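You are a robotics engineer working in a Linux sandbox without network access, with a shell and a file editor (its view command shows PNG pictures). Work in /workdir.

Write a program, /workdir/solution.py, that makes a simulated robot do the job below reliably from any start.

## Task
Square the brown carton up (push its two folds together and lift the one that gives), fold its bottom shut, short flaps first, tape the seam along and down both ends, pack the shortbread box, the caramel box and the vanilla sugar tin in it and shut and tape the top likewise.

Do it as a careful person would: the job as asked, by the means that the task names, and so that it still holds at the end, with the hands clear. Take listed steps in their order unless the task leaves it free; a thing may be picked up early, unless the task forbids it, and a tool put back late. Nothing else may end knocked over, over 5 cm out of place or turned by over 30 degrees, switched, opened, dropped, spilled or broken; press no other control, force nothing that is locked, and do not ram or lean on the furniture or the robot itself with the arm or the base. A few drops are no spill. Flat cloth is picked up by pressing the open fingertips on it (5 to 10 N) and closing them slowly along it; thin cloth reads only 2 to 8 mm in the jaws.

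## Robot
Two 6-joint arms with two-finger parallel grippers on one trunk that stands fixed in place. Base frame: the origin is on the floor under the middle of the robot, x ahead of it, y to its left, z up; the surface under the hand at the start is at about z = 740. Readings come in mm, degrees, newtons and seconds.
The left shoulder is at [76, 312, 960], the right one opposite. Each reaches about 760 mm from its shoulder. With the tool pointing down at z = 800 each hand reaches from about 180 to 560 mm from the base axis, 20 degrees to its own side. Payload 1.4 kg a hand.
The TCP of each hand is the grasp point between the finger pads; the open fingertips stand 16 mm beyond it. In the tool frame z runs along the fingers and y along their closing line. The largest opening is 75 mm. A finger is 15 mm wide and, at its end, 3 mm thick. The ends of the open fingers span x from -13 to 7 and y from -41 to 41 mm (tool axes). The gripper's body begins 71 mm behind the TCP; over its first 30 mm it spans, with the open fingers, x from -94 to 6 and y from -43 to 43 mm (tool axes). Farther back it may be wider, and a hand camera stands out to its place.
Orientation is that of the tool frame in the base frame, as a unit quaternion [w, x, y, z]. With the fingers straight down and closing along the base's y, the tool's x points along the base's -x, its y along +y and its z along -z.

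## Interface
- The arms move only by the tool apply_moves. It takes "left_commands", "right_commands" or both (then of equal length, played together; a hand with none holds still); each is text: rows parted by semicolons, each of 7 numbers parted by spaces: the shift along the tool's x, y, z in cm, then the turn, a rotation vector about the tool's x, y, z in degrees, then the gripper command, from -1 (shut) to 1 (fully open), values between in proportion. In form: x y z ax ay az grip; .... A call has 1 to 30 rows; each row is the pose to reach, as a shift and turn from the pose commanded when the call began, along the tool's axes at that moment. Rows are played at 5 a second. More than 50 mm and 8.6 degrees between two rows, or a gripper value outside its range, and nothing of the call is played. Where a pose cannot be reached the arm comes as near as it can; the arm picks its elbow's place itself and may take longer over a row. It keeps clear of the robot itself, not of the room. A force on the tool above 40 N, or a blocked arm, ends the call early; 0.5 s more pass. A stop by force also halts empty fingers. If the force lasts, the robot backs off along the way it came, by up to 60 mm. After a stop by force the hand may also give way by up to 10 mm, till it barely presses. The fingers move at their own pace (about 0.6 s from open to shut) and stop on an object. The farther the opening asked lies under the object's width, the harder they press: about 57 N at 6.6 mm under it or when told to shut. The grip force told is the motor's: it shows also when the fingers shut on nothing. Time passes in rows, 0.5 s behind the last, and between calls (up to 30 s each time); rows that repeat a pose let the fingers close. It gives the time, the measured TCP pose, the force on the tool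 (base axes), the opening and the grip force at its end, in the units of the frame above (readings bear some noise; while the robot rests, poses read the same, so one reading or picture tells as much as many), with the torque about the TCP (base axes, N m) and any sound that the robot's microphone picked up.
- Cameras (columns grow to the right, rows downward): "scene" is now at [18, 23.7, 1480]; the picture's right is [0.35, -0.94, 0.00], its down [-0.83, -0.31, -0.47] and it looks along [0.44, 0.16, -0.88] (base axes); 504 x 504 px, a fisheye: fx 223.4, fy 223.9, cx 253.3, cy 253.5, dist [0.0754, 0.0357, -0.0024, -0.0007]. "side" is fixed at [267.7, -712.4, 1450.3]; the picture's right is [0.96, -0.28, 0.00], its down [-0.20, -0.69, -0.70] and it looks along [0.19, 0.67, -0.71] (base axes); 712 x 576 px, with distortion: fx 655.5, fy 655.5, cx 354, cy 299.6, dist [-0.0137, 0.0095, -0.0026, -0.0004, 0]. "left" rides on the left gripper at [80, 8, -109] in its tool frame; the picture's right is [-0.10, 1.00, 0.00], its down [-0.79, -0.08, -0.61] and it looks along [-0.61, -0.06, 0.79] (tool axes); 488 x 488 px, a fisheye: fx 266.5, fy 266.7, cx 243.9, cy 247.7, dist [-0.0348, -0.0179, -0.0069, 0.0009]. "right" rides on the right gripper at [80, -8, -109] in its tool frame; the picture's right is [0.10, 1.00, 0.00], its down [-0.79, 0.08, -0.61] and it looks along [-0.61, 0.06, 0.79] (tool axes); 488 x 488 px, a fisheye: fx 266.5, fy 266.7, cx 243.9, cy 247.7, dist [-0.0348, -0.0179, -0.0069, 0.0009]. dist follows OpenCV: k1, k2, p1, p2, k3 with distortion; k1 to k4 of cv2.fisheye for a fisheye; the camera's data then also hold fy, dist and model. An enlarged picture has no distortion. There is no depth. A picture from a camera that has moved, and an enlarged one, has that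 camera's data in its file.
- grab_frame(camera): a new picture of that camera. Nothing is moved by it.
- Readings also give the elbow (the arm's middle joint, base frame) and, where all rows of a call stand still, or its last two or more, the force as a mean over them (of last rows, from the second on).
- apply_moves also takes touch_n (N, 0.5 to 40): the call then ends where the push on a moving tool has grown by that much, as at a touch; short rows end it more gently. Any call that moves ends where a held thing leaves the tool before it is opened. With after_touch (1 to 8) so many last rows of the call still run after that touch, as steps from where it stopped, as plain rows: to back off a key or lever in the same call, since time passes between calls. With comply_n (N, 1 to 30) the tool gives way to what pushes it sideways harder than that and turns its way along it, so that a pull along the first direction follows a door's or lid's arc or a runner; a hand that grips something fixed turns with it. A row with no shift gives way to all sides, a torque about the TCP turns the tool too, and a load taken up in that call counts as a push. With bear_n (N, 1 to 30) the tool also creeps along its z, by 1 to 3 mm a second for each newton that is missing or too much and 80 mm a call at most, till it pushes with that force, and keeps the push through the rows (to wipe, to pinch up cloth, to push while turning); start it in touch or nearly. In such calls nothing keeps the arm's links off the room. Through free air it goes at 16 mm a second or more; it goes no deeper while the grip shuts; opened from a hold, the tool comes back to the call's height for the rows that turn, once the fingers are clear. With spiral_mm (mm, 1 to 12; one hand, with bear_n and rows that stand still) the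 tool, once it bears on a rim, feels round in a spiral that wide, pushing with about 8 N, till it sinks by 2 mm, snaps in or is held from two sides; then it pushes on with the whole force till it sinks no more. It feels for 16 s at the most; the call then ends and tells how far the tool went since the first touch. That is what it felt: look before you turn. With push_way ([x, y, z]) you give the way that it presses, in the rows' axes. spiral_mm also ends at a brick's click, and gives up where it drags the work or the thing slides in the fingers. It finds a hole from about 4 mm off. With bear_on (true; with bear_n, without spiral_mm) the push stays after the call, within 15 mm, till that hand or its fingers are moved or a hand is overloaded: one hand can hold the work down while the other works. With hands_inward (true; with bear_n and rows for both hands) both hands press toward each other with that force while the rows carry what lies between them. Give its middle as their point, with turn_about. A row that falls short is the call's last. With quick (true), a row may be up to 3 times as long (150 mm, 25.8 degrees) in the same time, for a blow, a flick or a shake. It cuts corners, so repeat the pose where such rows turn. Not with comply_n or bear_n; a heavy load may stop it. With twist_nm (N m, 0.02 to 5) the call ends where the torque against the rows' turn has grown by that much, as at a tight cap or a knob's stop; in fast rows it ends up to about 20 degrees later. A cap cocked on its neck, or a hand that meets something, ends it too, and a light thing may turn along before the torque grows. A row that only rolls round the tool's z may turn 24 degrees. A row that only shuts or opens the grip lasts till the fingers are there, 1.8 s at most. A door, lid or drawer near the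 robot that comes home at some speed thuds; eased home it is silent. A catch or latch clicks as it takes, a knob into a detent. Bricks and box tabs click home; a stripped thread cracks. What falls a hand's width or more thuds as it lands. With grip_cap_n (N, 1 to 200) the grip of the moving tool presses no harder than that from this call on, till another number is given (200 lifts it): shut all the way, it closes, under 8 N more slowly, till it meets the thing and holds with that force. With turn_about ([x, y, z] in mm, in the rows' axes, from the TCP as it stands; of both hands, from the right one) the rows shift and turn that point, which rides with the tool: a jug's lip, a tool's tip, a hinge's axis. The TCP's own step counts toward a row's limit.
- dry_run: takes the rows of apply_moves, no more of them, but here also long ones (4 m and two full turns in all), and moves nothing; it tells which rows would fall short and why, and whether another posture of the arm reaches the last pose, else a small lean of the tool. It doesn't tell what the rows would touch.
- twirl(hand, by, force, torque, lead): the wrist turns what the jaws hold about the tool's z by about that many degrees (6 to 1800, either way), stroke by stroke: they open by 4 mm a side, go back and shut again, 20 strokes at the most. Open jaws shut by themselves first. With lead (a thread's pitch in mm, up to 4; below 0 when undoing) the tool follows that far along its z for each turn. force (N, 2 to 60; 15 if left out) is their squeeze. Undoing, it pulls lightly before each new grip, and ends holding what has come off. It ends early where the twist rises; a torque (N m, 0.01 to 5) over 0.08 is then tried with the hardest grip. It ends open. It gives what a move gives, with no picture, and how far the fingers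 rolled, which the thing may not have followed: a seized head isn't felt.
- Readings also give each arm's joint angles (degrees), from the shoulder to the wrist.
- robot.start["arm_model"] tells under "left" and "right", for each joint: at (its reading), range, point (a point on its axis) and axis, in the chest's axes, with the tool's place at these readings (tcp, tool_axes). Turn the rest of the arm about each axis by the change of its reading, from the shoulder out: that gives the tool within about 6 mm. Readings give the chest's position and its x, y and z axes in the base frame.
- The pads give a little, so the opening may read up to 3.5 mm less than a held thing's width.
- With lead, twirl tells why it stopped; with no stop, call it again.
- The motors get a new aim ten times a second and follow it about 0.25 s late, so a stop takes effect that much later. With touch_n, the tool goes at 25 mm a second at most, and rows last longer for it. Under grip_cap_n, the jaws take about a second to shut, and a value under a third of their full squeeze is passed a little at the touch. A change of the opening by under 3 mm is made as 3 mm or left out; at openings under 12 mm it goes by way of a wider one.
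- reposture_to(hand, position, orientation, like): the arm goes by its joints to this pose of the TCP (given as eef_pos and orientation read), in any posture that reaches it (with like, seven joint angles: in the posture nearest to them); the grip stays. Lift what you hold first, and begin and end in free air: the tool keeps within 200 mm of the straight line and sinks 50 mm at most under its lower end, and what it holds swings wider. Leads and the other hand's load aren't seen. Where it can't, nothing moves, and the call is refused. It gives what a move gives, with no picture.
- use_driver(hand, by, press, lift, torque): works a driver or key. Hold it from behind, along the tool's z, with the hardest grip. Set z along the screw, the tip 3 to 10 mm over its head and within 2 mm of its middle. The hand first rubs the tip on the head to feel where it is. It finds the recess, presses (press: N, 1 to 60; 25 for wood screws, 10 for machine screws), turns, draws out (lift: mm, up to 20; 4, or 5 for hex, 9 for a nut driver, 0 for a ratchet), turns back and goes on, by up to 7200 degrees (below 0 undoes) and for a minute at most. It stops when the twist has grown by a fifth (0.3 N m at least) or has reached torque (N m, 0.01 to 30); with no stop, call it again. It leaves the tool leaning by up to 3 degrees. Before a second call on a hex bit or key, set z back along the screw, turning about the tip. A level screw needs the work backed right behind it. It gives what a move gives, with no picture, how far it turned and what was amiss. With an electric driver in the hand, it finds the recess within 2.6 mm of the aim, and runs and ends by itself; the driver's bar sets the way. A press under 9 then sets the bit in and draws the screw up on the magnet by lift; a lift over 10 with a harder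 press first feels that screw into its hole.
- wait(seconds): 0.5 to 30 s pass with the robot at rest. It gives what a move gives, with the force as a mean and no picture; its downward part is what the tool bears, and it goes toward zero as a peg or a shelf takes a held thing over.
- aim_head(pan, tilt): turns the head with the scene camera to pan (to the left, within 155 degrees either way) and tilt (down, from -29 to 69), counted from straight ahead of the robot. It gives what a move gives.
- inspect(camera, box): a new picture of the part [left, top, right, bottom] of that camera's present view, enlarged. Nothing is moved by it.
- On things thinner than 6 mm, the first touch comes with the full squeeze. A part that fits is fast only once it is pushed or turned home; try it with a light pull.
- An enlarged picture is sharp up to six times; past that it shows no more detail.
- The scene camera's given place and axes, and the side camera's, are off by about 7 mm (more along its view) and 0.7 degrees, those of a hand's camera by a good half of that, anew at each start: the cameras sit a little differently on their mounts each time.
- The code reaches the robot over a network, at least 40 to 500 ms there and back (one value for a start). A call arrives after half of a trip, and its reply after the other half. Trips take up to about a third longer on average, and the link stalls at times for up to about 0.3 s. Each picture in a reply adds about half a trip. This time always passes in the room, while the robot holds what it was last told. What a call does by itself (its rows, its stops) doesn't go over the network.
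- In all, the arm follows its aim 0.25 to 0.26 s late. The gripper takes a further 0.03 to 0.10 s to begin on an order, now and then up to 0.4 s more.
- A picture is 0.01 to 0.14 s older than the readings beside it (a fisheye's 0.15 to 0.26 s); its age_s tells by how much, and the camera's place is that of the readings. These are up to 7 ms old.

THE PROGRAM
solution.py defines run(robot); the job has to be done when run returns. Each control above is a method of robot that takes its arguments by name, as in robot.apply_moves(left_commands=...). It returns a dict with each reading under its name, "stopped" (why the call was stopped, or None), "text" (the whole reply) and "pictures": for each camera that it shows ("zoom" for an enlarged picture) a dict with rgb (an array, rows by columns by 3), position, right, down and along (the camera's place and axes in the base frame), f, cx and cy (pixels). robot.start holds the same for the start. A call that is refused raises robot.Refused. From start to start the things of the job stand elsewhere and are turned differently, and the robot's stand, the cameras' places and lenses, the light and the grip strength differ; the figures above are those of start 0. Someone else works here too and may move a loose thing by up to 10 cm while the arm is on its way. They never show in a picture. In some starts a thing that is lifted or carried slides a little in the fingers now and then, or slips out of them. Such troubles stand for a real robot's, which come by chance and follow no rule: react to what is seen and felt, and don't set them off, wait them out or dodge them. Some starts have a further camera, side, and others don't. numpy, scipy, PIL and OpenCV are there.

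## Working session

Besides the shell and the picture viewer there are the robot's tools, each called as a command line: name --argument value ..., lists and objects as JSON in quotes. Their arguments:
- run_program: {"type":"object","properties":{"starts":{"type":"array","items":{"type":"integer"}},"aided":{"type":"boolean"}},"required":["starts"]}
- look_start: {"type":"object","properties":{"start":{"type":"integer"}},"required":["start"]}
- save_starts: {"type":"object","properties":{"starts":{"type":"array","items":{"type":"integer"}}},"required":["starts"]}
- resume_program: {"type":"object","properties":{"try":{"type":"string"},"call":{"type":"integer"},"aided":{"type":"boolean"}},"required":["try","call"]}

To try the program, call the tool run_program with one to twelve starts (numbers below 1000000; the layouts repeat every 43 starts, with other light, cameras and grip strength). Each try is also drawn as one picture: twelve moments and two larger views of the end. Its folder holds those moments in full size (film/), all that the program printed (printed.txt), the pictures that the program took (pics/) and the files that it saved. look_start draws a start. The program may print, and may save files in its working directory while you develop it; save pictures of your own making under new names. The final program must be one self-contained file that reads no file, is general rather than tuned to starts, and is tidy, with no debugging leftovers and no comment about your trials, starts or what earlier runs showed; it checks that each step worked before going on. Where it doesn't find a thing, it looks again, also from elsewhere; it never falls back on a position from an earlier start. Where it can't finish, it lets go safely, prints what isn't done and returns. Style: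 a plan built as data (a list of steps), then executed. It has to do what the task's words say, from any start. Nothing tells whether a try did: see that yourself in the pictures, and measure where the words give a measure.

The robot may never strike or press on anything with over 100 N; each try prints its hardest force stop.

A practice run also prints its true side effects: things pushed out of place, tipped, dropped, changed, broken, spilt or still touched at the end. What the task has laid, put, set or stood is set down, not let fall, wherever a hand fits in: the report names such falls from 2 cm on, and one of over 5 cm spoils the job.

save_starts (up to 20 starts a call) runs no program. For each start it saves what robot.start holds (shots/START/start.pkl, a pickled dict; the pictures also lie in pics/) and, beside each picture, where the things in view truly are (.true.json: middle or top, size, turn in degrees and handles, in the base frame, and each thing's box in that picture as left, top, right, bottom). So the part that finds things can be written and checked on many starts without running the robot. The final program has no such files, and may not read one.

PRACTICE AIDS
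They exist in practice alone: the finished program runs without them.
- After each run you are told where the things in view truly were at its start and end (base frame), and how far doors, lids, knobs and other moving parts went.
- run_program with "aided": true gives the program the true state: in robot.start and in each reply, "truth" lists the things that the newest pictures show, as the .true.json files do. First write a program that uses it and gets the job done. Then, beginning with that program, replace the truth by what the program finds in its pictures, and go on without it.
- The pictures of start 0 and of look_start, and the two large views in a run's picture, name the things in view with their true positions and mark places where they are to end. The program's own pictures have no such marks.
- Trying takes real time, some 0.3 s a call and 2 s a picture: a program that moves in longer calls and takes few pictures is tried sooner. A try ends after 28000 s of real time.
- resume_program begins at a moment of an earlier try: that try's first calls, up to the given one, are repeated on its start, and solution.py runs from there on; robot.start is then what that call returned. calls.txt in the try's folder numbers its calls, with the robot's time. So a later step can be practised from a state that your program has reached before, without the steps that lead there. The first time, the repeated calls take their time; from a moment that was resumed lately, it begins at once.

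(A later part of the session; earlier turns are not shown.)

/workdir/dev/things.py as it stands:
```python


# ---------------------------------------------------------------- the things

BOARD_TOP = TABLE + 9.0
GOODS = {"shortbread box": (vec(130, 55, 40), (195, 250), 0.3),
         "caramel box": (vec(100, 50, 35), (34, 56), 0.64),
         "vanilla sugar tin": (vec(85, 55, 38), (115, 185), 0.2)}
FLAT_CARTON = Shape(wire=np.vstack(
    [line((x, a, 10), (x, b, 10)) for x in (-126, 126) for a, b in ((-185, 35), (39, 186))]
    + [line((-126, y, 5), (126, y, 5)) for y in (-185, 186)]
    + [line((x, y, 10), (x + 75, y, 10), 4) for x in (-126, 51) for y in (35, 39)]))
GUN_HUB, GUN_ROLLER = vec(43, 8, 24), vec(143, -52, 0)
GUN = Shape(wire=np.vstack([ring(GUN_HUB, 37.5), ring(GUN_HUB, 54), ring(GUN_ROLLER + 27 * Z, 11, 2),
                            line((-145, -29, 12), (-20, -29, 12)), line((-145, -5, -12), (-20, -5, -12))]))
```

```bash
cd /workdir/dev; ls; wc -l base.py rig.py calib.py see.py things.py dbg.py; cat base.py
```

```text
base.py
cache
cal1.py
cal2.py
cal3.py
cal4.py
cal5.py
cal6.py
calib.py
col.py
dbg.py
e.py
e2.py
kin.py
lay.py
lib.py
mk.sh
off.py
ov.py
parts.txt
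pr.sh
rig.py
see.py
sheet.py
t.py
t1.py
t10.py
t11.py
t12.py
t13.py
t2.py
t3.py
t4.py
t5.py
t6.py
t7.py
t8.py
t9.py
tcal.py
things.py
  290 base.py
  134 rig.py
  174 calib.py
  125 see.py
   15 things.py
  190 dbg.py
  928 total
import math

import cv2
import numpy as np
from scipy import ndimage, optimize
from scipy.spatial.transform import Rotation

X, Y, Z = np.eye(3)
HANDS = ("left", "right")
SIGN = {"left": 1.0, "right": -1.0}


# ---------------------------------------------------------------- geometry

def vec(*v):
    return np.array(v, float)


def unit(v):
    v = np.asarray(v, float)
    return v / np.linalg.norm(v)


def turn(axis, degrees):
    return Rotation.from_rotvec(unit(axis) * math.radians(degrees)).as_matrix()


def rotvec(matrix):
    return np.degrees(Rotation.from_matrix(matrix).as_rotvec())


def from_rotvec(v):
    return Rotation.from_rotvec(np.radians(v)).as_matrix()


def wrap(degrees, period=360.0):
    return (degrees + period / 2) % period - period / 2


def aim(z, x):
    """Tool axes with the fingers along z and the camera's side towards x."""
    z = unit(z)
    x = unit(np.asarray(x, float) - z * np.dot(x, z))
    return np.column_stack([x, np.cross(z, x), z])


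DOWN = aim(-Z, -X)


class Pose:
    """A rigid frame: origin p (mm) and axes R (columns)."""

    def __init__(self, p=(0, 0, 0), R=np.eye(3)):
        self.p, self.R = np.array(p, float), np.array(R, float)

    def __mul__(self, other):
        return Pose(self.p + self.R @ other.p, self.R @ other.R)

    def inv(self):
        return Pose(-self.R.T @ self.p, self.R.T)

    def at(self, *point):
        return np.asarray(point[0] if len(point) == 1 else point, float) @ self.R.T + self.p

    def local(self, point):
        return (np.asarray(point, float) - self.p) @ self.R

    def moved(self, shift):
        return Pose(self.p + shift, self.R)

    def along(self, *shift):
        return Pose(self.at(*shift), self.R)

    def turned(self, axis, degrees, about=None):
        about = self.p if about is None else np.asarray(about, float)
        R = turn(axis, degrees)
        return Pose(about + R @ (self.p - about), R @ self.R)

    def blend(self, other, t):
        return Pose(self.p + t * (other.p - self.p), from_rotvec(t * rotvec(other.R @ self.R.T)) @ self.R)

    def gap(self, other):
        return np.linalg.norm(other.p - self.p), np.linalg.norm(rotvec(other.R @ self.R.T))

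    @property
    def yaw(self):
        return math.degrees(math.atan2(self.R[1, 0], self.R[0, 0]))

    def __repr__(self):
        return "[%.1f %.1f %.1f | x %.2f %.2f %.2f | z %.2f %.2f %.2f]" % (*self.p, *self.R[:, 0], *self.R[:, 2])


def flat_pose(x, y, z, yaw):
    return Pose((x, y, z), turn(Z, yaw))


# ---------------------------------------------------------------- arm model

UPPER_ARM, FOREARM, WRIST, HAND, TCP_OFFSET = 264.0, (245.0, 60.0), 74.0, 166.3, 44.0
TIP = 16.0
STIFFNESS = vec(80, 80, 80, 10, 10, 10)
JOINT_RANGE = np.array([[-148, 173], [-88, 118], [2, 175], [-88, 88], [2, 178], [-118, 118]], float)


def arm_base(hand):
    return vec(60.0, 300.0 * SIGN[hand], 960.0)


def joints_for(hand, pose):
    """The six joint angles that give a tool pose, or None when it is too far."""
    x, z = pose.R[:, 0], pose.R[:, 2]
    wrist = pose.p - TCP_OFFSET * x - HAND * z - arm_base(hand)
    heading = math.atan2(wrist[1], wrist[0])
    out = vec(math.cos(heading), math.sin(heading), 0)
    side = np.cross(Z, out)
    pitch = math.atan2(-z[2], z @ out)
    r = wrist @ out - WRIST * math.cos(pitch) - 20.0
    h = wrist[2] + WRIST * math.sin(pitch)
    lower = math.hypot(*FOREARM)
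    cosine = (r * r + h * h - UPPER_ARM ** 2 - lower ** 2) / (2 * UPPER_ARM * lower)
    if abs(cosine) > 1:
        return None
    bend = math.acos(cosine)
    q2 = math.atan2(r, h) - math.atan2(lower * math.sin(bend), UPPER_ARM + lower * cosine)
    q3 = bend + math.atan2(FOREARM[1], FOREARM[0])
    q4 = pitch - (q2 + q3 - math.pi / 2)
    q5 = math.asin(np.clip(z @ side, -1, 1))
    level_x = -out * math.sin(pitch) - Z * math.cos(pitch)
    q6 = math.atan2(np.cross(level_x, x) @ z, level_x @ x)
    s = SIGN[hand]
    q = np.degrees([-s * heading, q2, q3, q4, math.pi / 2 + s * q5, -s * q6])
    q[3] = wrap(q[3])
    return q


def arm_frames(hand, q):
    """Shoulder, elbow, the two wrist points and the tool pose at these joint angles."""
    s = SIGN[hand]
    R = turn(Z, -s * q[0])
    shoulder = arm_base(hand) + R @ vec(20, 0, 0)
    R = R @ turn(Y, q[1])
    elbow = shoulder + R @ vec(0, 0, UPPER_ARM)
    R = R @ turn(Y, q[2] - 90)
    wrist = elbow + R @ vec(FOREARM[0], 0, FOREARM[1])
    R = R @ turn(Y, q[3])
    swivel = wrist + R @ vec(WRIST, 0, 0)
    R = R @ turn(Z, s * (q[4] - 90)) @ turn(X, -s * q[5])
    return shoulder, elbow, wrist, swivel, Pose(swivel + R @ vec(HAND, 0, -TCP_OFFSET), R @ aim(X, -Z))


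def jacobian(hand, q, point):
    """Speeds (m) of a point on the tool and its turning, per radian of each joint."""
    tool = arm_frames(hand, q)[4]
    local = tool.local(point)
    columns = []
    for nudge in np.eye(6) * 0.01:
        nudged = arm_frames(hand, q + nudge)[4]
        columns.append([*(nudged.at(local) - point) / 1000 / math.radians(0.01), *rotvec(nudged.R @ tool.R.T) / 0.01])
    return np.array(columns).T


def pressing(hand, pose, force, point=None, load=None):
    """The command under which the soft arm rests at a pose while a point of it exerts a force.

    A load is a carried weight with the point where it acts.
    """
    q = joints_for(hand, pose)
    if q is None:
        return pose
    torque = jacobian(hand, q, pose.at(0, 0, TIP) if point is None else point)[:3].T @ force
    if load is not None:
        torque += jacobian(hand, q, load[1])[2] * load[0]
    return arm_frames(hand, np.clip(q + np.degrees(torque / STIFFNESS), *JOINT_RANGE.T))[4]


def margin(hand, pose):
    """Degrees left to the nearest joint limit; below zero the pose is out of reach."""
    q = joints_for(hand, pose)
    if q is None:
        return -90.0
    return min(np.min(q - JOINT_RANGE[:, 0]), np.min(JOINT_RANGE[:, 1] - q), q[2] - 22.0)


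# ---------------------------------------------------------------- room taken by the arms

TABLE = 740.0


def hand_balls(opening):
    """Balls (x, y, z, radius) in the tool frame that cover the gripper and its camera."""
    finger = np.array([(0, 2, 11, 6), (-2, 4, 0, 8), (-8, 7, -14, 13), (-20, 10, -32, 18), (-5, 12, -50, 14),
                       (-40, 12, -48, 18), (-75, 12, -62, 20)]) + vec(0, opening / 2, 0, 0)
    half = np.vstack([finger, [(x, 25, -88, 20) for x in (-12, -44, -76)]])
    return np.vstack([half, half * vec(1, -1, 1, 1),
                      [(-44, 0, -120, 38), (-44, 0, -166, 40), (15, 0, -125, 16), (45, 0, -128, 16), (80, 0, -120, 27)]])


def arm_balls(hand, q, balls):
    """Centres and radii of the balls that cover the whole arm, for many postures at once."""
    q = np.radians(np.atleast_2d(q))
    s = SIGN[hand]

    def about(axis, angles):
        return Rotation.from_rotvec(angles[:, None] * axis).as_matrix()

    R = about(Z, -s * q[:, 0])
    shoulder = arm_base(hand) + R @ vec(20, 0, 0)
    R = R @ about(Y, q[:, 1])
    elbow = shoulder + R @ vec(0, 0, UPPER_ARM)
    R = R @ about(Y, q[:, 2] - math.pi / 2)
    knuckle, wrist = (elbow + R @ vec(along, 0, FOREARM[1]) for along in (40, FOREARM[0]))
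    R = R @ about(Y, q[:, 3])
    swivel, motor = (wrist + R @ vec(WRIST, 0, up) for up in (0, 62))
    R = R @ about(Z, s * (q[:, 4] - math.pi / 2)) @ about(X, -s * q[:, 5])
    on_tool = vec(HAND, 0, -TCP_OFFSET) + balls[:, :3] @ aim(X, -Z).T
    spans = (shoulder, elbow, 4), (knuckle, wrist, 6), (swivel, motor, 2)
    links = [np.linspace(a, b, n, axis=1) for a, b, n in spans]
    centres = np.concatenate([swivel[:, None] + np.einsum("nij,kj->nki", R, on_tool), *links], axis=1)
    return centres, np.r_[balls[:, 3], np.full(12, 44.0)]


def box_distance(points, frame, half):
    q = np.abs(frame.local(points)) - half
    return np.linalg.norm(np.maximum(q, 0), axis=-1) + np.minimum(q.max(-1), 0)


def clearance(arm, boxes=(), other_arm=None):
    """The least distance from an arm to the table, the trunk, the boxes and the other arm."""
    centres, radii = arm
    near = np.minimum(centres[..., 2] - TABLE, np.linalg.norm(centres[..., :2], axis=-1) - 45.0)
    for frame, half in boxes:
        near = np.minimum(near, box_distance(centres, frame, half))
    if other_arm is not None:
        for centre, radius in zip(other_arm[0][0], other_arm[1]):
            near = np.minimum(near, np.linalg.norm(centres - centre, axis=-1) - radius)
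    return (near - radii).min(-1)


# ---------------------------------------------------------------- cameras

class View:
    """A picture with its camera: projects points and casts rays."""

    def __init__(self, data):
        self.rgb = data["rgb"]
        self.pose = Pose(data["position"], np.column_stack([data["right"], data["down"], data["along"]]))
        self.f = vec(data["f"], data.get("fy", data["f"]))
        self.c = vec(data["cx"], data["cy"])
        self.k = np.array(data["dist"], float) if data.get("model") == "fisheye" else None

    def bent(self, angle):
        a2 = angle * angle
        return angle * (1 + a2 * (self.k[0] + a2 * (self.k[1] + a2 * (self.k[2] + a2 * self.k[3]))))

    def project(self, points):
        q = self.pose.local(points)
        if self.k is None:
            return q[..., :2] / np.maximum(q[..., 2:], 1e-6) * self.f + self.c
        r = np.maximum(np.linalg.norm(q[..., :2], axis=-1, keepdims=True), 1e-9)
        return q[..., :2] / r * self.bent(np.minimum(np.arctan2(r, q[..., 2:]), 1.5)) * self.f + self.c

    def rays(self, pixels):
        d = (np.asarray(pixels, float) - self.c) / self.f
        if self.k is None:
            q = np.concatenate([d, np.ones(d.shape[:-1] + (1,))], -1)
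            q /= np.linalg.norm(q, axis=-1, keepdims=True)
        else:
            r = np.maximum(np.linalg.norm(d, axis=-1, keepdims=True), 1e-9)
            table = np.linspace(0, 1.5, 300)
            angle = np.interp(r, self.bent(table), table)
            q = np.concatenate([d / r * np.sin(angle), np.cos(angle)], -1)
        return q @ self.pose.R.T

    def on_level(self, pixels, z):
        d = self.rays(pixels)
        return self.pose.p + d * ((z - self.pose.p[2]) / d[..., 2:])

    def shows(self, points):
        uv = self.project(points)
        return np.all((uv > 2) & (uv < vec(*self.rgb.shape[1::-1]) - 3), axis=-1)

    def sample(self, points, image=None):
        uv = self.project(points).astype(np.float32)
        image = self.rgb if image is None else image
        return cv2.remap(image, uv[..., 0], uv[..., 1], cv2.INTER_LINEAR, borderMode=cv2.BORDER_REPLICATE)


def level_grid(xs, ys, z, pitch):
    x, y = np.meshgrid(np.arange(*xs, pitch), np.arange(*ys, pitch), indexing="ij")
    return np.stack([x, y, np.full(x.shape, z)], -1)
```

```bash
cd /workdir/dev; cat rig.py; cat calib.py
```

```text
# ---------------------------------------------------------------- motion

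class Trouble(Exception):
    """A step did not work out."""


def other(hand):
    return "left" if hand == "right" else "right"


class Rig:
    """The robot, moved by poses in the base frame."""

    def __init__(self, robot):
        self.robot = robot
        self.now = dict(robot.start)
        self.sent = {h: self.pose(h) for h in HANDS}
        self.jaw = {h: min(1.0, self.opening(h) / 37.5 - 1) for h in HANDS}
        self.carried = {h: np.zeros((0, 4)) for h in HANDS}
        self.boxes = {}
        self.dice = np.random.default_rng(0)

    def call(self, name, **arguments):
        reply = getattr(self.robot, name)(**arguments)
        self.now.update(reply)
        return reply

    def pose(self, hand):
        w, x, y, z = self.now[hand + "_orientation"]
        return Pose(self.now[hand + "_eef_pos"], Rotation.from_quat([x, y, z, w]).as_matrix())

    def force(self, hand):
        return np.array(self.now[hand + "_contact_force"], float)

    def opening(self, hand):
        return self.now[hand + "_opening"]

    def joints(self, hand):
        return np.delete(np.array(self.now[hand + "_joint angles"], float), 2)

    def look(self, camera, box=None):
        if box is None:
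            return View(self.call("grab_frame", camera=camera)["pictures"][camera])
        return View(self.call("inspect", camera=camera, box=[int(round(v)) for v in box])["pictures"]["zoom"])

    def play(self, rows, **options):
        """Plays equally long lists of poses, one for each hand. Tells why it stopped early."""
        count = len(next(iter(rows.values())))
        for first in range(0, count, 30):
            commands = {}
            for hand, poses in rows.items():
                back = self.sent[hand].inv()
                steps = [back * pose for pose in poses[first:first + 30]]
                commands[hand + "_commands"] = "; ".join(
                    "%.3f %.3f %.3f %.3f %.3f %.3f %.3f" % (*(s.p / 10), *rotvec(s.R), self.jaw[hand]) for s in steps)
            reply = self.call("apply_moves", **commands, **options)
            stopped = reply["stopped"] or ("out of reach" if "out of reach" in reply["text"] else None)
            for hand, poses in rows.items():
                self.sent[hand] = self.pose(hand) if stopped else poses[first:first + 30][-1]
            if stopped:
                return stopped
        return None

    def move(self, step=25.0, swing=6.0, hold=0, left=None, right=None, **options):
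        """Straight lines through way points; the hands reach their n-th points together."""
        ways = {h: w if isinstance(w, list) else [w] for h, w in (("left", left), ("right", right)) if w is not None}
        rows = {h: [] for h in ways}
        at = {h: self.sent[h] for h in ways}
        for i in range(max(map(len, ways.values()))):
            goal = {h: w[min(i, len(w) - 1)] for h, w in ways.items()}
            gaps = np.array([at[h].gap(goal[h]) for h in ways])
            n = max(1, math.ceil(np.max(gaps / (step, swing)) - 1e-6))
            for h in ways:
                rows[h] += [at[h].blend(goal[h], (k + 1) / n) for k in range(n)]
            at = goal
        return self.play({h: r + r[-1:] * hold for h, r in rows.items()}, **options)

    def go(self, hand, way, **options):
        return self.move(**{hand: way}, **options)

    def grip(self, width, *hands, rows=3, **options):
        for hand in hands:
            self.jaw[hand] = float(np.clip(width / 37.5 - 1, -1, 1))
        return self.play({h: [self.sent[h]] * rows for h in hands}, **options)

    def arm(self, hand, q=None):
        balls = np.vstack([hand_balls(self.opening(hand)), self.carried[hand]])
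        return arm_balls(hand, self.joints(hand) if q is None else q, balls)

    def room(self, hand, q):
        return clearance(self.arm(hand, q), self.boxes.values(), self.arm(other(hand)))

    def route(self, hand, start, goal, wanted=30.0):
        """Postures from start to goal that keep clear of what is known to stand around."""
        t = np.linspace(0, 1, 25)[:, None]
        ends = np.minimum(self.room(hand, np.array([start, goal])) - 3.0, wanted)
        weights = vec(3, 3, 2.5, 2, 1.5, 1)
        humps = np.hstack([np.sin(math.pi * t), np.sin(2 * math.pi * t) / 2, np.sin(3 * math.pi * t) / 3])
        need = np.minimum(wanted, np.minimum(ends[0] + 200 * t[:, 0], ends[1] + 200 * (1 - t[:, 0])))

        def ways(bends):
            return np.clip(start + (goal - start) * t + humps @ bends, *(JOINT_RANGE + (2, -2)).T)

        best, spread = np.zeros((3, 6)), 0.0
        for attempt in range(14):
            bends = best + spread * self.dice.normal(size=(60 if spread else 1, 3, 6))
            bends[0] = best
            q = ways(bends)
            lack = np.maximum(need - self.room(hand, q.reshape(-1, 6)).reshape(len(q), -1), 0)
            cost = 10 * lack.sum(1) + np.linalg.norm(np.diff(q, axis=1) * weights, axis=-1).sum(1)
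            k = np.argmin(cost)
            best, spread = bends[k], 16.0 * 0.88 ** attempt
            if lack[k].max() < 1.0 and attempt in (0, 5, 9):
                break
        if lack[k].max() > 15.0:
            raise Trouble("no free way for the %s arm" % hand)
        return q[k]

    def travel(self, hand, goal, **options):
        """Takes a hand through free air to a pose."""
        if margin(hand, goal) < 0:
            raise Trouble("out of the %s arm's reach" % hand)
        way = self.route(hand, joints_for(hand, self.sent[hand]), joints_for(hand, goal))
        fine = np.column_stack([np.interp(np.linspace(0, 24, 241), np.arange(25), column) for column in way.T])
        poses = [arm_frames(hand, q)[4] for q in fine]
        rows, last = [], self.sent[hand]
        for pose, following in zip(poses, poses[1:]):
            if np.any(np.array(last.gap(following)) > (36.0, 7.5)):
                rows.append(pose)
                last = pose
        if self.play({hand: rows + [goal]}, **options):
            raise Trouble("the %s arm was stopped on its way" % hand)


# ---------------------------------------------------------------- calibration

MAP_PITCH, MAP_LEVEL = 1.5, TABLE + 4.0
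FINGER_ENDS = np.array([(4.6, -39.0, TIP), (4.6, 39.0, TIP)])


def weight_torques(q):
    """What the arm's own weight asks of the three pitch joints (N m)."""
    upper, fore, hand = np.radians([q[1], q[1] + q[2] - 90, q[1] + q[2] + q[3] - 90])
    wrist = math.cos(hand) * (1.0 + 0.9 * math.sin(math.radians(q[4])))
    elbow = wrist + 5.2 * math.cos(fore) + 1.3 * math.sin(fore)
    return vec(0, elbow + 8.5 * math.sin(upper), elbow, wrist, 0, 0)


class Bias:
    """How an arm and its camera truly lie, compared with what the motors tell."""

    SPREAD = np.r_[1, 1, 1, 3, 3, 3, 0.1, 0.1, 0.3, 4, 4, 4, 0.4, 0.4, 0.4]

    def __init__(self, hand, values=np.zeros(15)):
        self.hand = hand
        self.offsets, self.sag = values[:6], np.r_[0, values[6:9], 0, 0]
        self.mount = Pose(values[9:12], from_rotvec(values[12:]))

    def shifted(self, pose, sign):
        q = joints_for(self.hand, pose)
        if q is None:
            return pose
        error = self.offsets + self.sag * weight_torques(q)
        return arm_frames(self.hand, q + sign * error)[4]

    def true(self, read):
        return self.shifted(read, 1)

    def read(self, true):
        return self.shifted(true, -1)

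    def camera(self, read, told):
        return self.true(read) * read.inv() * told * self.mount


def texture(rgb):
    grey = np.log(rgb.astype(np.float32).mean(2) + 8)
    return cv2.GaussianBlur(grey, (0, 0), 1.0) - cv2.GaussianBlur(grey, (0, 0), 8)


def past_the_hand(view, points):
    """Which points a hand camera sees beside its own gripper."""
    uv = view.project(points) - view.c
    hidden = (uv[..., 1] > 1.2 * np.maximum(np.abs(uv[..., 0]) - 95, 0) - 45) & (np.abs(uv[..., 0]) < 175)
    return view.shows(points) & ~hidden & (np.linalg.norm(uv, axis=-1) < 255)


def finger_ends(views, tool):
    """Where the open fingertips stand in a hand's pictures."""
    warmth = np.percentile([(v.rgb[..., 0] - v.rgb[..., 2].astype(float)) / (v.rgb.sum(2) + 30.0) for v in views],
                           60, axis=0)
    ends = []
    for u, v in np.round(views[0].project(tool.at(FINGER_ENDS))).astype(int):
        patch = cv2.resize(cv2.GaussianBlur(warmth[v - 35:v + 45, u - 35:u + 35], (0, 0), 0.6), None, fx=4, fy=4)
        labels = ndimage.label(patch < np.percentile(patch, (5, 70)).mean())[0]
        rows, columns = np.nonzero(labels == 1 + np.bincount(labels[-1], minlength=2)[1:].argmax())
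        end = vec(columns[rows < rows.min() + 8].mean(), rows.min())
        ends.append((end + 0.5) / 4 - 0.5 + (u - 35, v - 35))
    return np.array(ends)


class TableMap:
    """The table's texture as the head sees it, with marks that the hand cameras can find again."""

    def __init__(self, views):
        self.points = level_grid((200, 800), (-750, 600), MAP_LEVEL, MAP_PITCH)
        self.image = np.zeros(self.points.shape[:2], np.float32)
        seen = np.zeros(self.image.shape, np.uint8)
        for view in views[::-1]:
            shown = ndimage.binary_erosion(view.shows(self.points), iterations=4)
            self.image[shown] = texture(view.sample(self.points))[shown]
            seen[shown] = 1
        mask = cv2.erode(seen, np.ones((25, 25)))
        corners = cv2.goodFeaturesToTrack(self.image, 600, 0.003, 9, mask=mask, blockSize=9)
        self.cells = corners[:, 0, ::-1].astype(int)
        self.marks = self.points[tuple(self.cells.T)]

    def find(self, view, reach, half):
        """Rows of mark number, pixel and the 2 x 2 weights that the mark's texture earns."""
        image, free = texture(view.sample(self.points)), past_the_hand(view, self.points)
        found = []
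        for number, (i, j) in enumerate(self.cells):
            own, wide = (np.s_[i - n:i + n + 1, j - n:j + n + 1] for n in (half, half + reach))
            if image[wide].shape != (2 * (half + reach) + 1,) * 2 or not free[own].all():
                continue
            score = cv2.matchTemplate(image[wide], self.image[own], cv2.TM_CCOEFF_NORMED)
            a, b = np.unravel_index(score.argmax(), score.shape)
            if score[a, b] < 0.7 or min(a, b) == 0 or max(a, b) == 2 * reach:
                continue
            s = score[a - 1:a + 2, b - 1:b + 2].astype(float)
            cross = (s[0, 2] + s[2, 0] - s[0, 0] - s[2, 2]) / 4
            bend = np.array([[-np.diff(s[:, 1], 2)[0], cross], [cross, -np.diff(s[1], 2)[0]]])
            values, axes = np.linalg.eigh(bend)
            if values[0] > 0.003:
                shift = vec(a, b) - reach + np.linalg.solve(bend, vec(s[2, 1] - s[0, 1], s[1, 2] - s[1, 0]) / 2)
                pixel = view.project(self.marks[number] + MAP_PITCH * vec(*shift, 0))
                found.append([number, *pixel, *(np.sqrt(values / values[1])[:, None] * axes.T).ravel()])
        return np.array(found).reshape(-1, 7)


def calibrate(head_views, shots):
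    """Each arm's Bias and the head camera's error, such that all pictures agree on the table.

    A shot is a hand, its pose as read, and its picture.
    """
    table, eye = TableMap(head_views), head_views[0].pose.p
    told = [view.pose for _, _, view in shots]
    spread = np.r_[Bias.SPREAD, Bias.SPREAD, 6, 6, 9, 0.6, 0.6, 0.6]
    ends = {}
    for hand in HANDS:
        own = [shot for shot in shots if shot[0] == hand]
        ends[hand] = own[0][2], own[0][1].inv() * own[0][2].pose, finger_ends([s[2] for s in own], own[0][1])

    def unpack(x):
        left, right, head = np.split(x * spread, (15, 30))
        fix = Pose(eye + head[:3], from_rotvec(head[3:])) * Pose(-eye)
        return {"left": Bias("left", left), "right": Bias("right", right)}, fix

    def place(x):
        biases, fix = unpack(x)
        for (hand, read, view), pose in zip(shots, told):
            view.pose = biases[hand].camera(read, pose)
        return biases, fix

    def misfit(x, heights):
        biases, fix = place(x)
        rays = fix.at(table.marks) - fix.at(eye)
        marks = fix.at(eye) + rays * ((heights - fix.at(eye)[2]) / rays[:, 2])[:, None]
        gaps = []
        for (_, _, view), rows in zip(shots, found):
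            points = marks[rows[:, 0].astype(int)]
            gap = (view.on_level(rows[:, 1:3], points[:, 2:]) - points)[:, :2]
            noise = 0.6 + 0.003 * np.sum((points - view.pose.p) ** 2, 1) / (view.pose.p[2] - TABLE)
            gaps.append(np.einsum("nij,nj->ni", rows[:, 3:].reshape(-1, 2, 2), gap) / noise[:, None])
        for hand, (view, mount, pixels) in ends.items():
            view.pose = mount * biases[hand].mount
            gaps.append((view.project(FINGER_ENDS) - pixels) / 0.4)
        return np.vstack(gaps)

    x, heights = np.zeros(len(spread)), np.full(len(table.marks), MAP_LEVEL)
    for reach, half, scales in ((30, 13, (20, 10, 6, 4, 3, 2)), (20, 10, (6, 4, 3, 2, 1.5, 1, 1, 1))):
        place(x)
        found = [table.find(view, reach, half) for _, _, view in shots]
        number = np.r_[np.concatenate(found)[:, 0].astype(int), np.zeros(4, int)]
        for scale in scales:
            gaps = misfit(x, heights)
            weights = 1 / (1 + np.sum(gaps ** 2, 1) / scale ** 2)
            weights[-4:] = 1
            by_x = np.stack([misfit(x + nudge, heights) - gaps for nudge in np.eye(len(x)) * 0.01], -1) / 0.01
            by_height = misfit(x, heights + 1) - gaps
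            level = np.where((heights > TABLE + 5) & (scale < 2), TABLE + 9.5, TABLE if scale < 2 else MAP_LEVEL)
            pull = 1 / ((2 + scale) ** 2 + (heights - level) ** 2)
            link, own, slope = np.zeros((len(heights), len(x))), pull.copy(), pull * (heights - level)
            np.add.at(link, number, np.einsum("n,ni,nij->nj", weights, by_height, by_x))
            np.add.at(own, number, weights * np.sum(by_height ** 2, 1))
            np.add.at(slope, number, weights * np.sum(by_height * gaps, 1))
            normal = np.eye(len(x)) + np.einsum("n,nij,nik->jk", weights, by_x, by_x) - link.T @ (link / own[:, None])
            step = -np.linalg.solve(normal, x + np.einsum("n,nij,ni->j", weights, by_x, gaps) - link.T @ (slope / own))
            x, heights = x + step, heights - (slope + link @ step) / own
    agreed = np.linalg.norm(misfit(x, heights), axis=1) < 1.5
    counts = [part.sum() for part in np.split(agreed, np.cumsum([len(rows) for rows in found]))]
    for hand in HANDS:
        if sum(n >= 15 for n, shot in zip(counts, shots) if shot[0] == hand) < 4:
            raise Trouble("the %s hand's camera does not recognise the table" % hand)
    if 'DEBUG' in globals(): DEBUG.update(counts=counts,heights=heights,number=number,agreed=agreed,x=x*spread,table=table,gaps=misfit(x,heights))
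    return unpack(x)
```

```bash
cd /workdir/dev; cat see.py; cat things.py; cat e.py; cat mk.sh; cat off.py lib.py tcal.py
```

```text
# ---------------------------------------------------------------- fitting shapes to pictures

def outline(corner, u, v, pitch=6.0):
    """Points along a rectangle's rim, each with its direction."""
    return np.vstack([line(corner, corner + u, pitch), line(corner + v, corner + u + v, pitch),
                      line(corner, corner + v, pitch), line(corner + u, corner + u + v, pitch)])


def line(a, b, pitch=6.0):
    a, b = vec(*a), vec(*b)
    n = max(2, int(np.linalg.norm(b - a) / pitch))
    return np.hstack([a + (np.arange(n)[:, None] + 0.5) / n * (b - a), np.tile(unit(b - a), (n, 1))])


def ring(centre, radius, pitch=5.0):
    t = np.arange(0, 2 * math.pi, pitch / radius)
    spokes = np.column_stack([np.cos(t), np.sin(t), 0 * t])
    return np.hstack([vec(*centre) + radius * spokes, np.cross(Z, spokes)])


def block(half, centre=(0, 0, 0)):
    """The six faces of a box, each as a corner and two sides."""
    sides = np.diag(2.0 * vec(*half))
    low = vec(*centre) - half
    return [(low + far * sides[i], sides[i - 1], sides[i - 2]) for i in range(3) for far in (0, 1)]


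def unhidden(points, eye, panels):
    """Which points an eye sees past opaque rectangles."""
    seen = np.ones(len(points), bool)
    for corner, u, v in panels:
        normal = unit(np.cross(u, v))
        own, far = (points - corner) @ normal, (eye - corner) @ normal
        hit = points + (eye - points) * (own / (own - far + 1e-9))[:, None] - corner
        a, b = hit @ u / (u @ u), hit @ v / (v @ v)
        seen &= ~((own * far < 0) & (np.abs(own) > 0.5) & (a > 0) & (a < 1) & (b > 0) & (b < 1))
    return seen


class Shape:
    """Edges to look for and the panels that may hide them, in the thing's own frame."""

    def __init__(self, panels=(), wire=None):
        self.panels = list(panels)
        wire = np.vstack([outline(*panel) for panel in self.panels]) if wire is None else wire
        self.wire = wire[np.unique(np.round(wire[:, :3] / 2), axis=0, return_index=True)[1]]

    def seen_from(self, eye):
        return self.wire[unhidden(self.wire[:, :3], eye, self.panels)]


class Edges:
    """How clearly a picture shows an edge of each direction at each pixel, from 0 to 1."""

    BINS = 16

    def __init__(self, view, on_hand=False):
        self.view, self.on_hand = view, on_hand
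        r, g, b = cv2.split(np.log(view.rgb.astype(np.float32) + 10))
        layers = [cv2.GaussianBlur((r + g + b) / 3, (0, 0), 0.9)]
        layers += [cv2.GaussianBlur(c, (0, 0), 1.2) for c in (1.5 * (r - g), 0.8 * (g - b))]
        du, dv = (np.stack([cv2.Sobel(c, cv2.CV_32F, *d) for c in layers]) for d in ((1, 0), (0, 1)))
        along = [np.linalg.norm(du * math.cos(t) + dv * math.sin(t), axis=0)
                 for t in np.arange(self.BINS) * math.pi / self.BINS]
        grain = np.median(along[0])
        self.sharp = []
        for k in range(self.BINS):
            edge = np.maximum(along[k - self.BINS // 2] - along[k] - 0.5 * grain, 0)
            edge = np.maximum(edge - 0.7 * cv2.GaussianBlur(edge, (0, 0), 3), 0)
            self.sharp.append(edge / (edge + 2.5 * grain))
        self.maps = {0: np.array(self.sharp)}

    def spread(self, pixels):
        if pixels not in self.maps:
            disc = cv2.getStructuringElement(cv2.MORPH_ELLIPSE, (2 * pixels + 1,) * 2)
            self.maps[pixels] = np.array([cv2.GaussianBlur(cv2.dilate(cv2.blur(m, (2, 2)), disc), (0, 0), pixels / 2)
                                          for m in self.sharp])
        return self.maps[pixels]

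    def at(self, points, directions, slack=0.0):
        """The edges' strength at points, or within so many millimetres of them."""
        view = self.view
        uv = view.project(points)
        d = view.project(points + directions) - uv
        bins = np.round(np.arctan2(d[..., 1], d[..., 0]) * self.BINS / math.pi) % self.BINS
        pixels = int(round(slack * view.f[0] / np.linalg.norm(points.reshape(-1, 3).mean(0) - view.pose.p)))
        strength = ndimage.map_coordinates(self.spread(pixels), [bins, uv[..., 1], uv[..., 0]], order=int(pixels < 2))
        return strength * past_the_hand(view, points) if self.on_hand else strength

    def score(self, wire, frames, slack=0.0):
        """The mean strength along a wire for each row of x, y, z and yaw."""
        scores = []
        for part in np.array_split(frames, 1 + len(frames) * len(wire) // 300000):
            R = Rotation.from_rotvec(np.radians(part[:, 3:]) * Z).as_matrix().transpose(0, 2, 1)
            scores.append(self.at(wire[:, :3] @ R + part[:, None, :3], wire[:, 3:] @ R, slack).mean(1))
        return np.concatenate(scores)


def lattice(shift, shift_step, swing, swing_step):
    steps = [np.arange(-int(span / step + 0.5), int(span / step + 0.5) + 1) * step
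             for span, step in ((shift, shift_step), (shift, shift_step), (0, 1), (swing, swing_step))]
    return np.stack(np.meshgrid(*steps), -1).reshape(-1, 4)


def fit(edges, shape, guess, shift, swing, step=6.0):
    """The level pose near a guess at which a shape's edges match a picture best, and how well."""
    def wire_at(row):
        return shape.seen_from(flat_pose(*row).local(edges.view.pose.p))

    per_mm = math.degrees(1 / np.percentile(np.linalg.norm(shape.wire[:, :2], axis=1), 80))
    rows = vec(*guess.p, guess.yaw) + lattice(shift, step, swing, step * per_mm)
    wire = wire_at(vec(*guess.p, guess.yaw))
    scores = edges.score(wire[::1 + len(wire) // 90], rows, 0.6 * step)
    results = []
    while len(results) < 6 and scores.max() > 0:
        row = rows[scores.argmax()]
        scores[np.max(np.abs(rows - row) / (1, 1, 1, per_mm), axis=1) < 2.1 * step] = 0
        for fine in (step / 2, step / 4, 0.6):
            near = row + lattice(2 * fine, fine, 2 * fine * per_mm, fine * per_mm)
            found = edges.score(wire_at(row), near, 0.6 * fine * (fine > 2))
            row = near[found.argmax()]
        results.append((found.max(), flat_pose(*row)))
    return max(results, key=lambda result: result[0], default=(0.0, guess))


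# ---------------------------------------------------------------- the things

BOARD_TOP = TABLE + 9.0
GOODS = {"shortbread box": (vec(130, 55, 40), (195, 250), 0.3),
         "caramel box": (vec(100, 50, 35), (34, 56), 0.64),
         "vanilla sugar tin": (vec(85, 55, 38), (115, 185), 0.2)}
FLAT_CARTON = Shape(wire=np.vstack(
    [line((x, a, 10), (x, b, 10)) for x in (-126, 126) for a, b in ((-185, 35), (39, 186))]
    + [line((-126, y, 5), (126, y, 5)) for y in (-185, 186)]
    + [line((x, y, 10), (x + 75, y, 10), 4) for x in (-126, 51) for y in (35, 39)]))
GUN_HUB, GUN_ROLLER = vec(43, 8, 24), vec(143, -52, 0)
GUN = Shape(wire=np.vstack([ring(GUN_HUB, 37.5), ring(GUN_HUB, 54), ring(GUN_ROLLER + 27 * Z, 11, 2),
                            line((-145, -29, 12), (-20, -29, 12)), line((-145, -5, -12), (-20, -5, -12))]))
POSTURES=[(-4, 16, 107, 75, 40, -28), (-12, 5, 135, 25, 36, 48), (17, -26, 146, -3, 41, 58), (20, -17, 149, 7, 90, 78), (54, 22, 107, 48, 144, 19), (45, 38, 75, 65, 113, -9), (54, 51, 49, 62, 95, 40), (56, -26, 98, 78, 99, 16), (31, -1, 123, 19, 129, -31), (67, 11, 118, 48, 114, -94)]
def run(robot):
    import pickle
    rig,W=boot(robot); D=dict(start={k:v for k,v in robot.start.items() if k!='pictures'},survey=[],close={},hands=[],touch=[])
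    rig.boxes['stuff']=(Pose((450,0,780)),vec(300,700,40)); rig.boxes['leaf']=(Pose((720,0,890)),vec(220,700,150))
    park={h:Pose((200,SIGN[h]*560,1000),turn(Z,SIGN[h]*60)@DOWN) for h in HANDS}
    for h in HANDS: rig.travel(h,park[h])
    rig.call('aim_head',pan=0,tilt=58); D['scene']=rig.call('grab_frame',camera='scene')['pictures']['scene']; v=View(D['scene']); T=truth(rig); D['truth']=dict(T)
    def z(p,r):
        uv=v.project(vec(*p)); return rig.call('inspect',camera='scene',box=[int(a) for a in (uv[0]-r,uv[1]-r,uv[0]+r,uv[1]+r)])['pictures']['zoom']
    for p in ((450,-120,740),(450,270,740),(450,-480,740)): D['survey'].append(z(p,88))
    D['close']['gun']=z(T['red tape gun']['centre'],58); D['close']['goods']=z(T['caramel box']['centre'],52)
    C=carton_truth(T)
    for h in HANDS:
        for q in POSTURES:
            try: rig.travel(h,arm_frames(h,vec(*q))[4])
            except Trouble as e: print(e,q,notes(rig),rig.now['stopped']); continue
            rig.call('wait',seconds=0.5); pic=rig.call('grab_frame',camera=h)['pictures'][h]; D['hands'].append((h,pic,rig.pose(h).p,rig.pose(h).R))
        rig.grip(0,h,rows=1)
        P=Pose(C.at(-20,128 if h=='left' else -276,16),C.R@turn(X,-35 if h=='left' else 0)@DOWN); P=P.moved(-P.at(0,0,16)+C.at(-20,128 if h=='left' else -276,0))
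        b=rig.boxes.pop('stuff'); l=rig.boxes.pop('leaf')
        try:
            rig.travel(h,P.moved(130*Z)); rig.go(h,P.moved(25*Z)); rig.go(h,P.moved(-20*Z),step=4,touch_n=4); D['touch'].append((h,rig.pose(h).p,rig.pose(h).R)); rig.go(h,P.moved(130*Z))
        except Trouble as e: print(e,'touch')
        rig.travel(h,park[h]); rig.boxes.update(stuff=b,leaf=l)
    rig.call('aim_head',pan=150,tilt=0)
    pickle.dump(D,open('cal.pkl','wb'))
#!/bin/bash
# usage: mk.sh exp.py [run checkpoint] -> builds ../solution.py from the parts
cd /workdir/dev
cat base.py rig.py $(cat parts.txt 2>/dev/null) dbg.py > ../solution.py
if [ -n "$2" ]; then d=$(ls -d /workdir/runs/$(printf %03d $2)_*); f=$(find $d -name ck_$3.txt | head -1); echo "RESUME = $(cat $f)" >> ../solution.py; echo "try $(basename $d) call $(grep -o "^{'calls':[0-9]*" $f | cut -d: -f2)"; fi
cat $1 >> ../solution.py && python3 -m py_compile ../solution.py && echo built
import json,glob,os,sys
from base import *
from PIL import Image, ImageDraw
np.set_printoptions(precision=1,suppress=True,linewidth=200)
def rundir(n): return glob.glob('/workdir/runs/%03d_*'%n)[0]
def load(path):
    d=json.load(open(path[:-4]+'.json')); d['rgb']=np.array(Image.open(path).convert('RGB')); return View(d)
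def pic(n,k,cam='*'): return load(glob.glob(rundir(n)+'/pics/%03d_%s.png'%(k,cam))[0])
def rect(v,frame,xs,ys,scale=2,grid=20):
    """rectify on frame's xy plane; image right=+x, down=+y"""
    gx,gy=np.meshgrid(np.arange(xs[0],xs[1],1/scale),np.arange(ys[0],ys[1],1/scale))
    im=Image.fromarray(v.sample(frame.at(np.stack([gx,gy,0*gx],-1))))
    d=ImageDraw.Draw(im,'RGBA')
    if grid:
        for x in range(int(math.ceil(xs[0]/grid))*grid,int(xs[1]),grid):
            d.line([((x-xs[0])*scale,0),((x-xs[0])*scale,im.height)],fill=(0,255,255,160 if x==0 else 60)); d.text(((x-xs[0])*scale+2,0),str(x),fill=(255,255,0))
        for y in range(int(math.ceil(ys[0]/grid))*grid,int(ys[1]),grid):
            d.line([(0,(y-ys[0])*scale),(im.width,(y-ys[0])*scale)],fill=(0,255,255,160 if y==0 else 60)); d.text((0,(y-ys[0])*scale+1),str(y),fill=(255,255,0))
    return im
def sheet(ims,cols=3,out='/tmp/a.png'):
    ims=[Image.fromarray(i) if isinstance(i,np.ndarray) else i for i in ims]
    w=max(i.width for i in ims); h=max(i.height for i in ims)
    W=Image.new('RGB',(w*min(cols,len(ims)),h*((len(ims)+cols-1)//cols)))
    for k,i in enumerate(ims): W.paste(i,(w*(k%cols),h*(k//cols)))
    W.save(out)
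import pickle
STARTS=[0,1,2,4,5,6,7,9,13,14,16]
def data(s): return pickle.load(open('/workdir/runs/054_start%d/cal.pkl'%s,'rb'))
from off import *
import time
DEBUG={}
for f in ['rig.py']+open('/workdir/dev/parts.txt').read().split(): exec(compile(open('/workdir/dev/'+f).read(),f,'exec'))
def calibrated(s):
    D=data(s); x,p,R=pickle.load(open('/workdir/dev/cache/cal%d.pkl'%s,'rb')); fix=Pose(p,R); D['bias']={'left':Bias('left',x[:15]),'right':Bias('right',x[15:30])}
    def V(d): v=View(d); v.pose=fix*v.pose; return v
    D['scene']=V(D['scene']); D['survey']=[V(v) for v in D['survey']]; D['close']={k:V(v) for k,v in D['close'].items()}
    H=[]
    for h,d,p,R in D['hands']: v=View(d); v.pose=D['bias'][h].camera(Pose(p,R),v.pose); H.append((h,v))
    D['hands']=H; return D
def gunT(D):
    g=D['truth']['red tape gun']; c=vec(*g['centre']); h=vec(*g['handles'][0])-c
    return flat_pose(*c, math.degrees(math.atan2(-h[1],-h[0]))-10.4)
def cartonT(D):
    c=D['truth']['carton']; return flat_pose(c['centre'][0], c['centre'][1], 740, wrap(c['yaw'] + 90, 180))
def draw(v,shape,P,im=None,c=(0,255,0)):
    im=im or Image.fromarray(v.rgb); d=ImageDraw.Draw(im)
    for u in v.project(P.at(shape.seen_from(P.local(v.pose.p))[:,:3])): d.point(tuple(u+.5),fill=c)
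    return im
import os; os.environ['OMP_NUM_THREADS']='1'; os.environ['OPENBLAS_NUM_THREADS']='1'
from lib import *
from multiprocessing import Pool
def one(s):
    D=data(s); t=time.time()
    b,fix=calibrate([View(v) for v in D['survey']],[(h,Pose(p,R),View(v)) for h,v,p,R in D['hands']])
    x=DEBUG['x']; pickle.dump((x,fix.p,fix.R),open('/workdir/dev/cache/cal%d.pkl'%s,'wb'))
    o='%d t%.0f n%d min%d med%.2f '%(s,time.time()-t,DEBUG['agreed'].sum(),min(DEBUG['counts'][:-1]),np.median(np.linalg.norm(DEBUG['gaps'],axis=1)))
    o+='sag %s %s head %s'%(x[6:9]*10,x[21:24]*10,x[30:])
    for h,p,R in D['touch']: P=Pose(p,R); o+=' %s z %.1f->%.1f'%(h[0],P.at(0,0,16)[2]-740,b[h].true(P).at(0,0,16)[2]-740)
    return o
if __name__=='__main__':
    os.makedirs('cache',exist_ok=True)
    for o in Pool(2).imap(one,STARTS): print(o)
    v=load('/workdir/start0/pics/000_side.png')
    for z in (893,860,830,800): print(z,v.on_level(np.array([(131,112),(134,300),(138,570)]),z)[:,:2].ravel(),18+182*(1480-z)/740)
```

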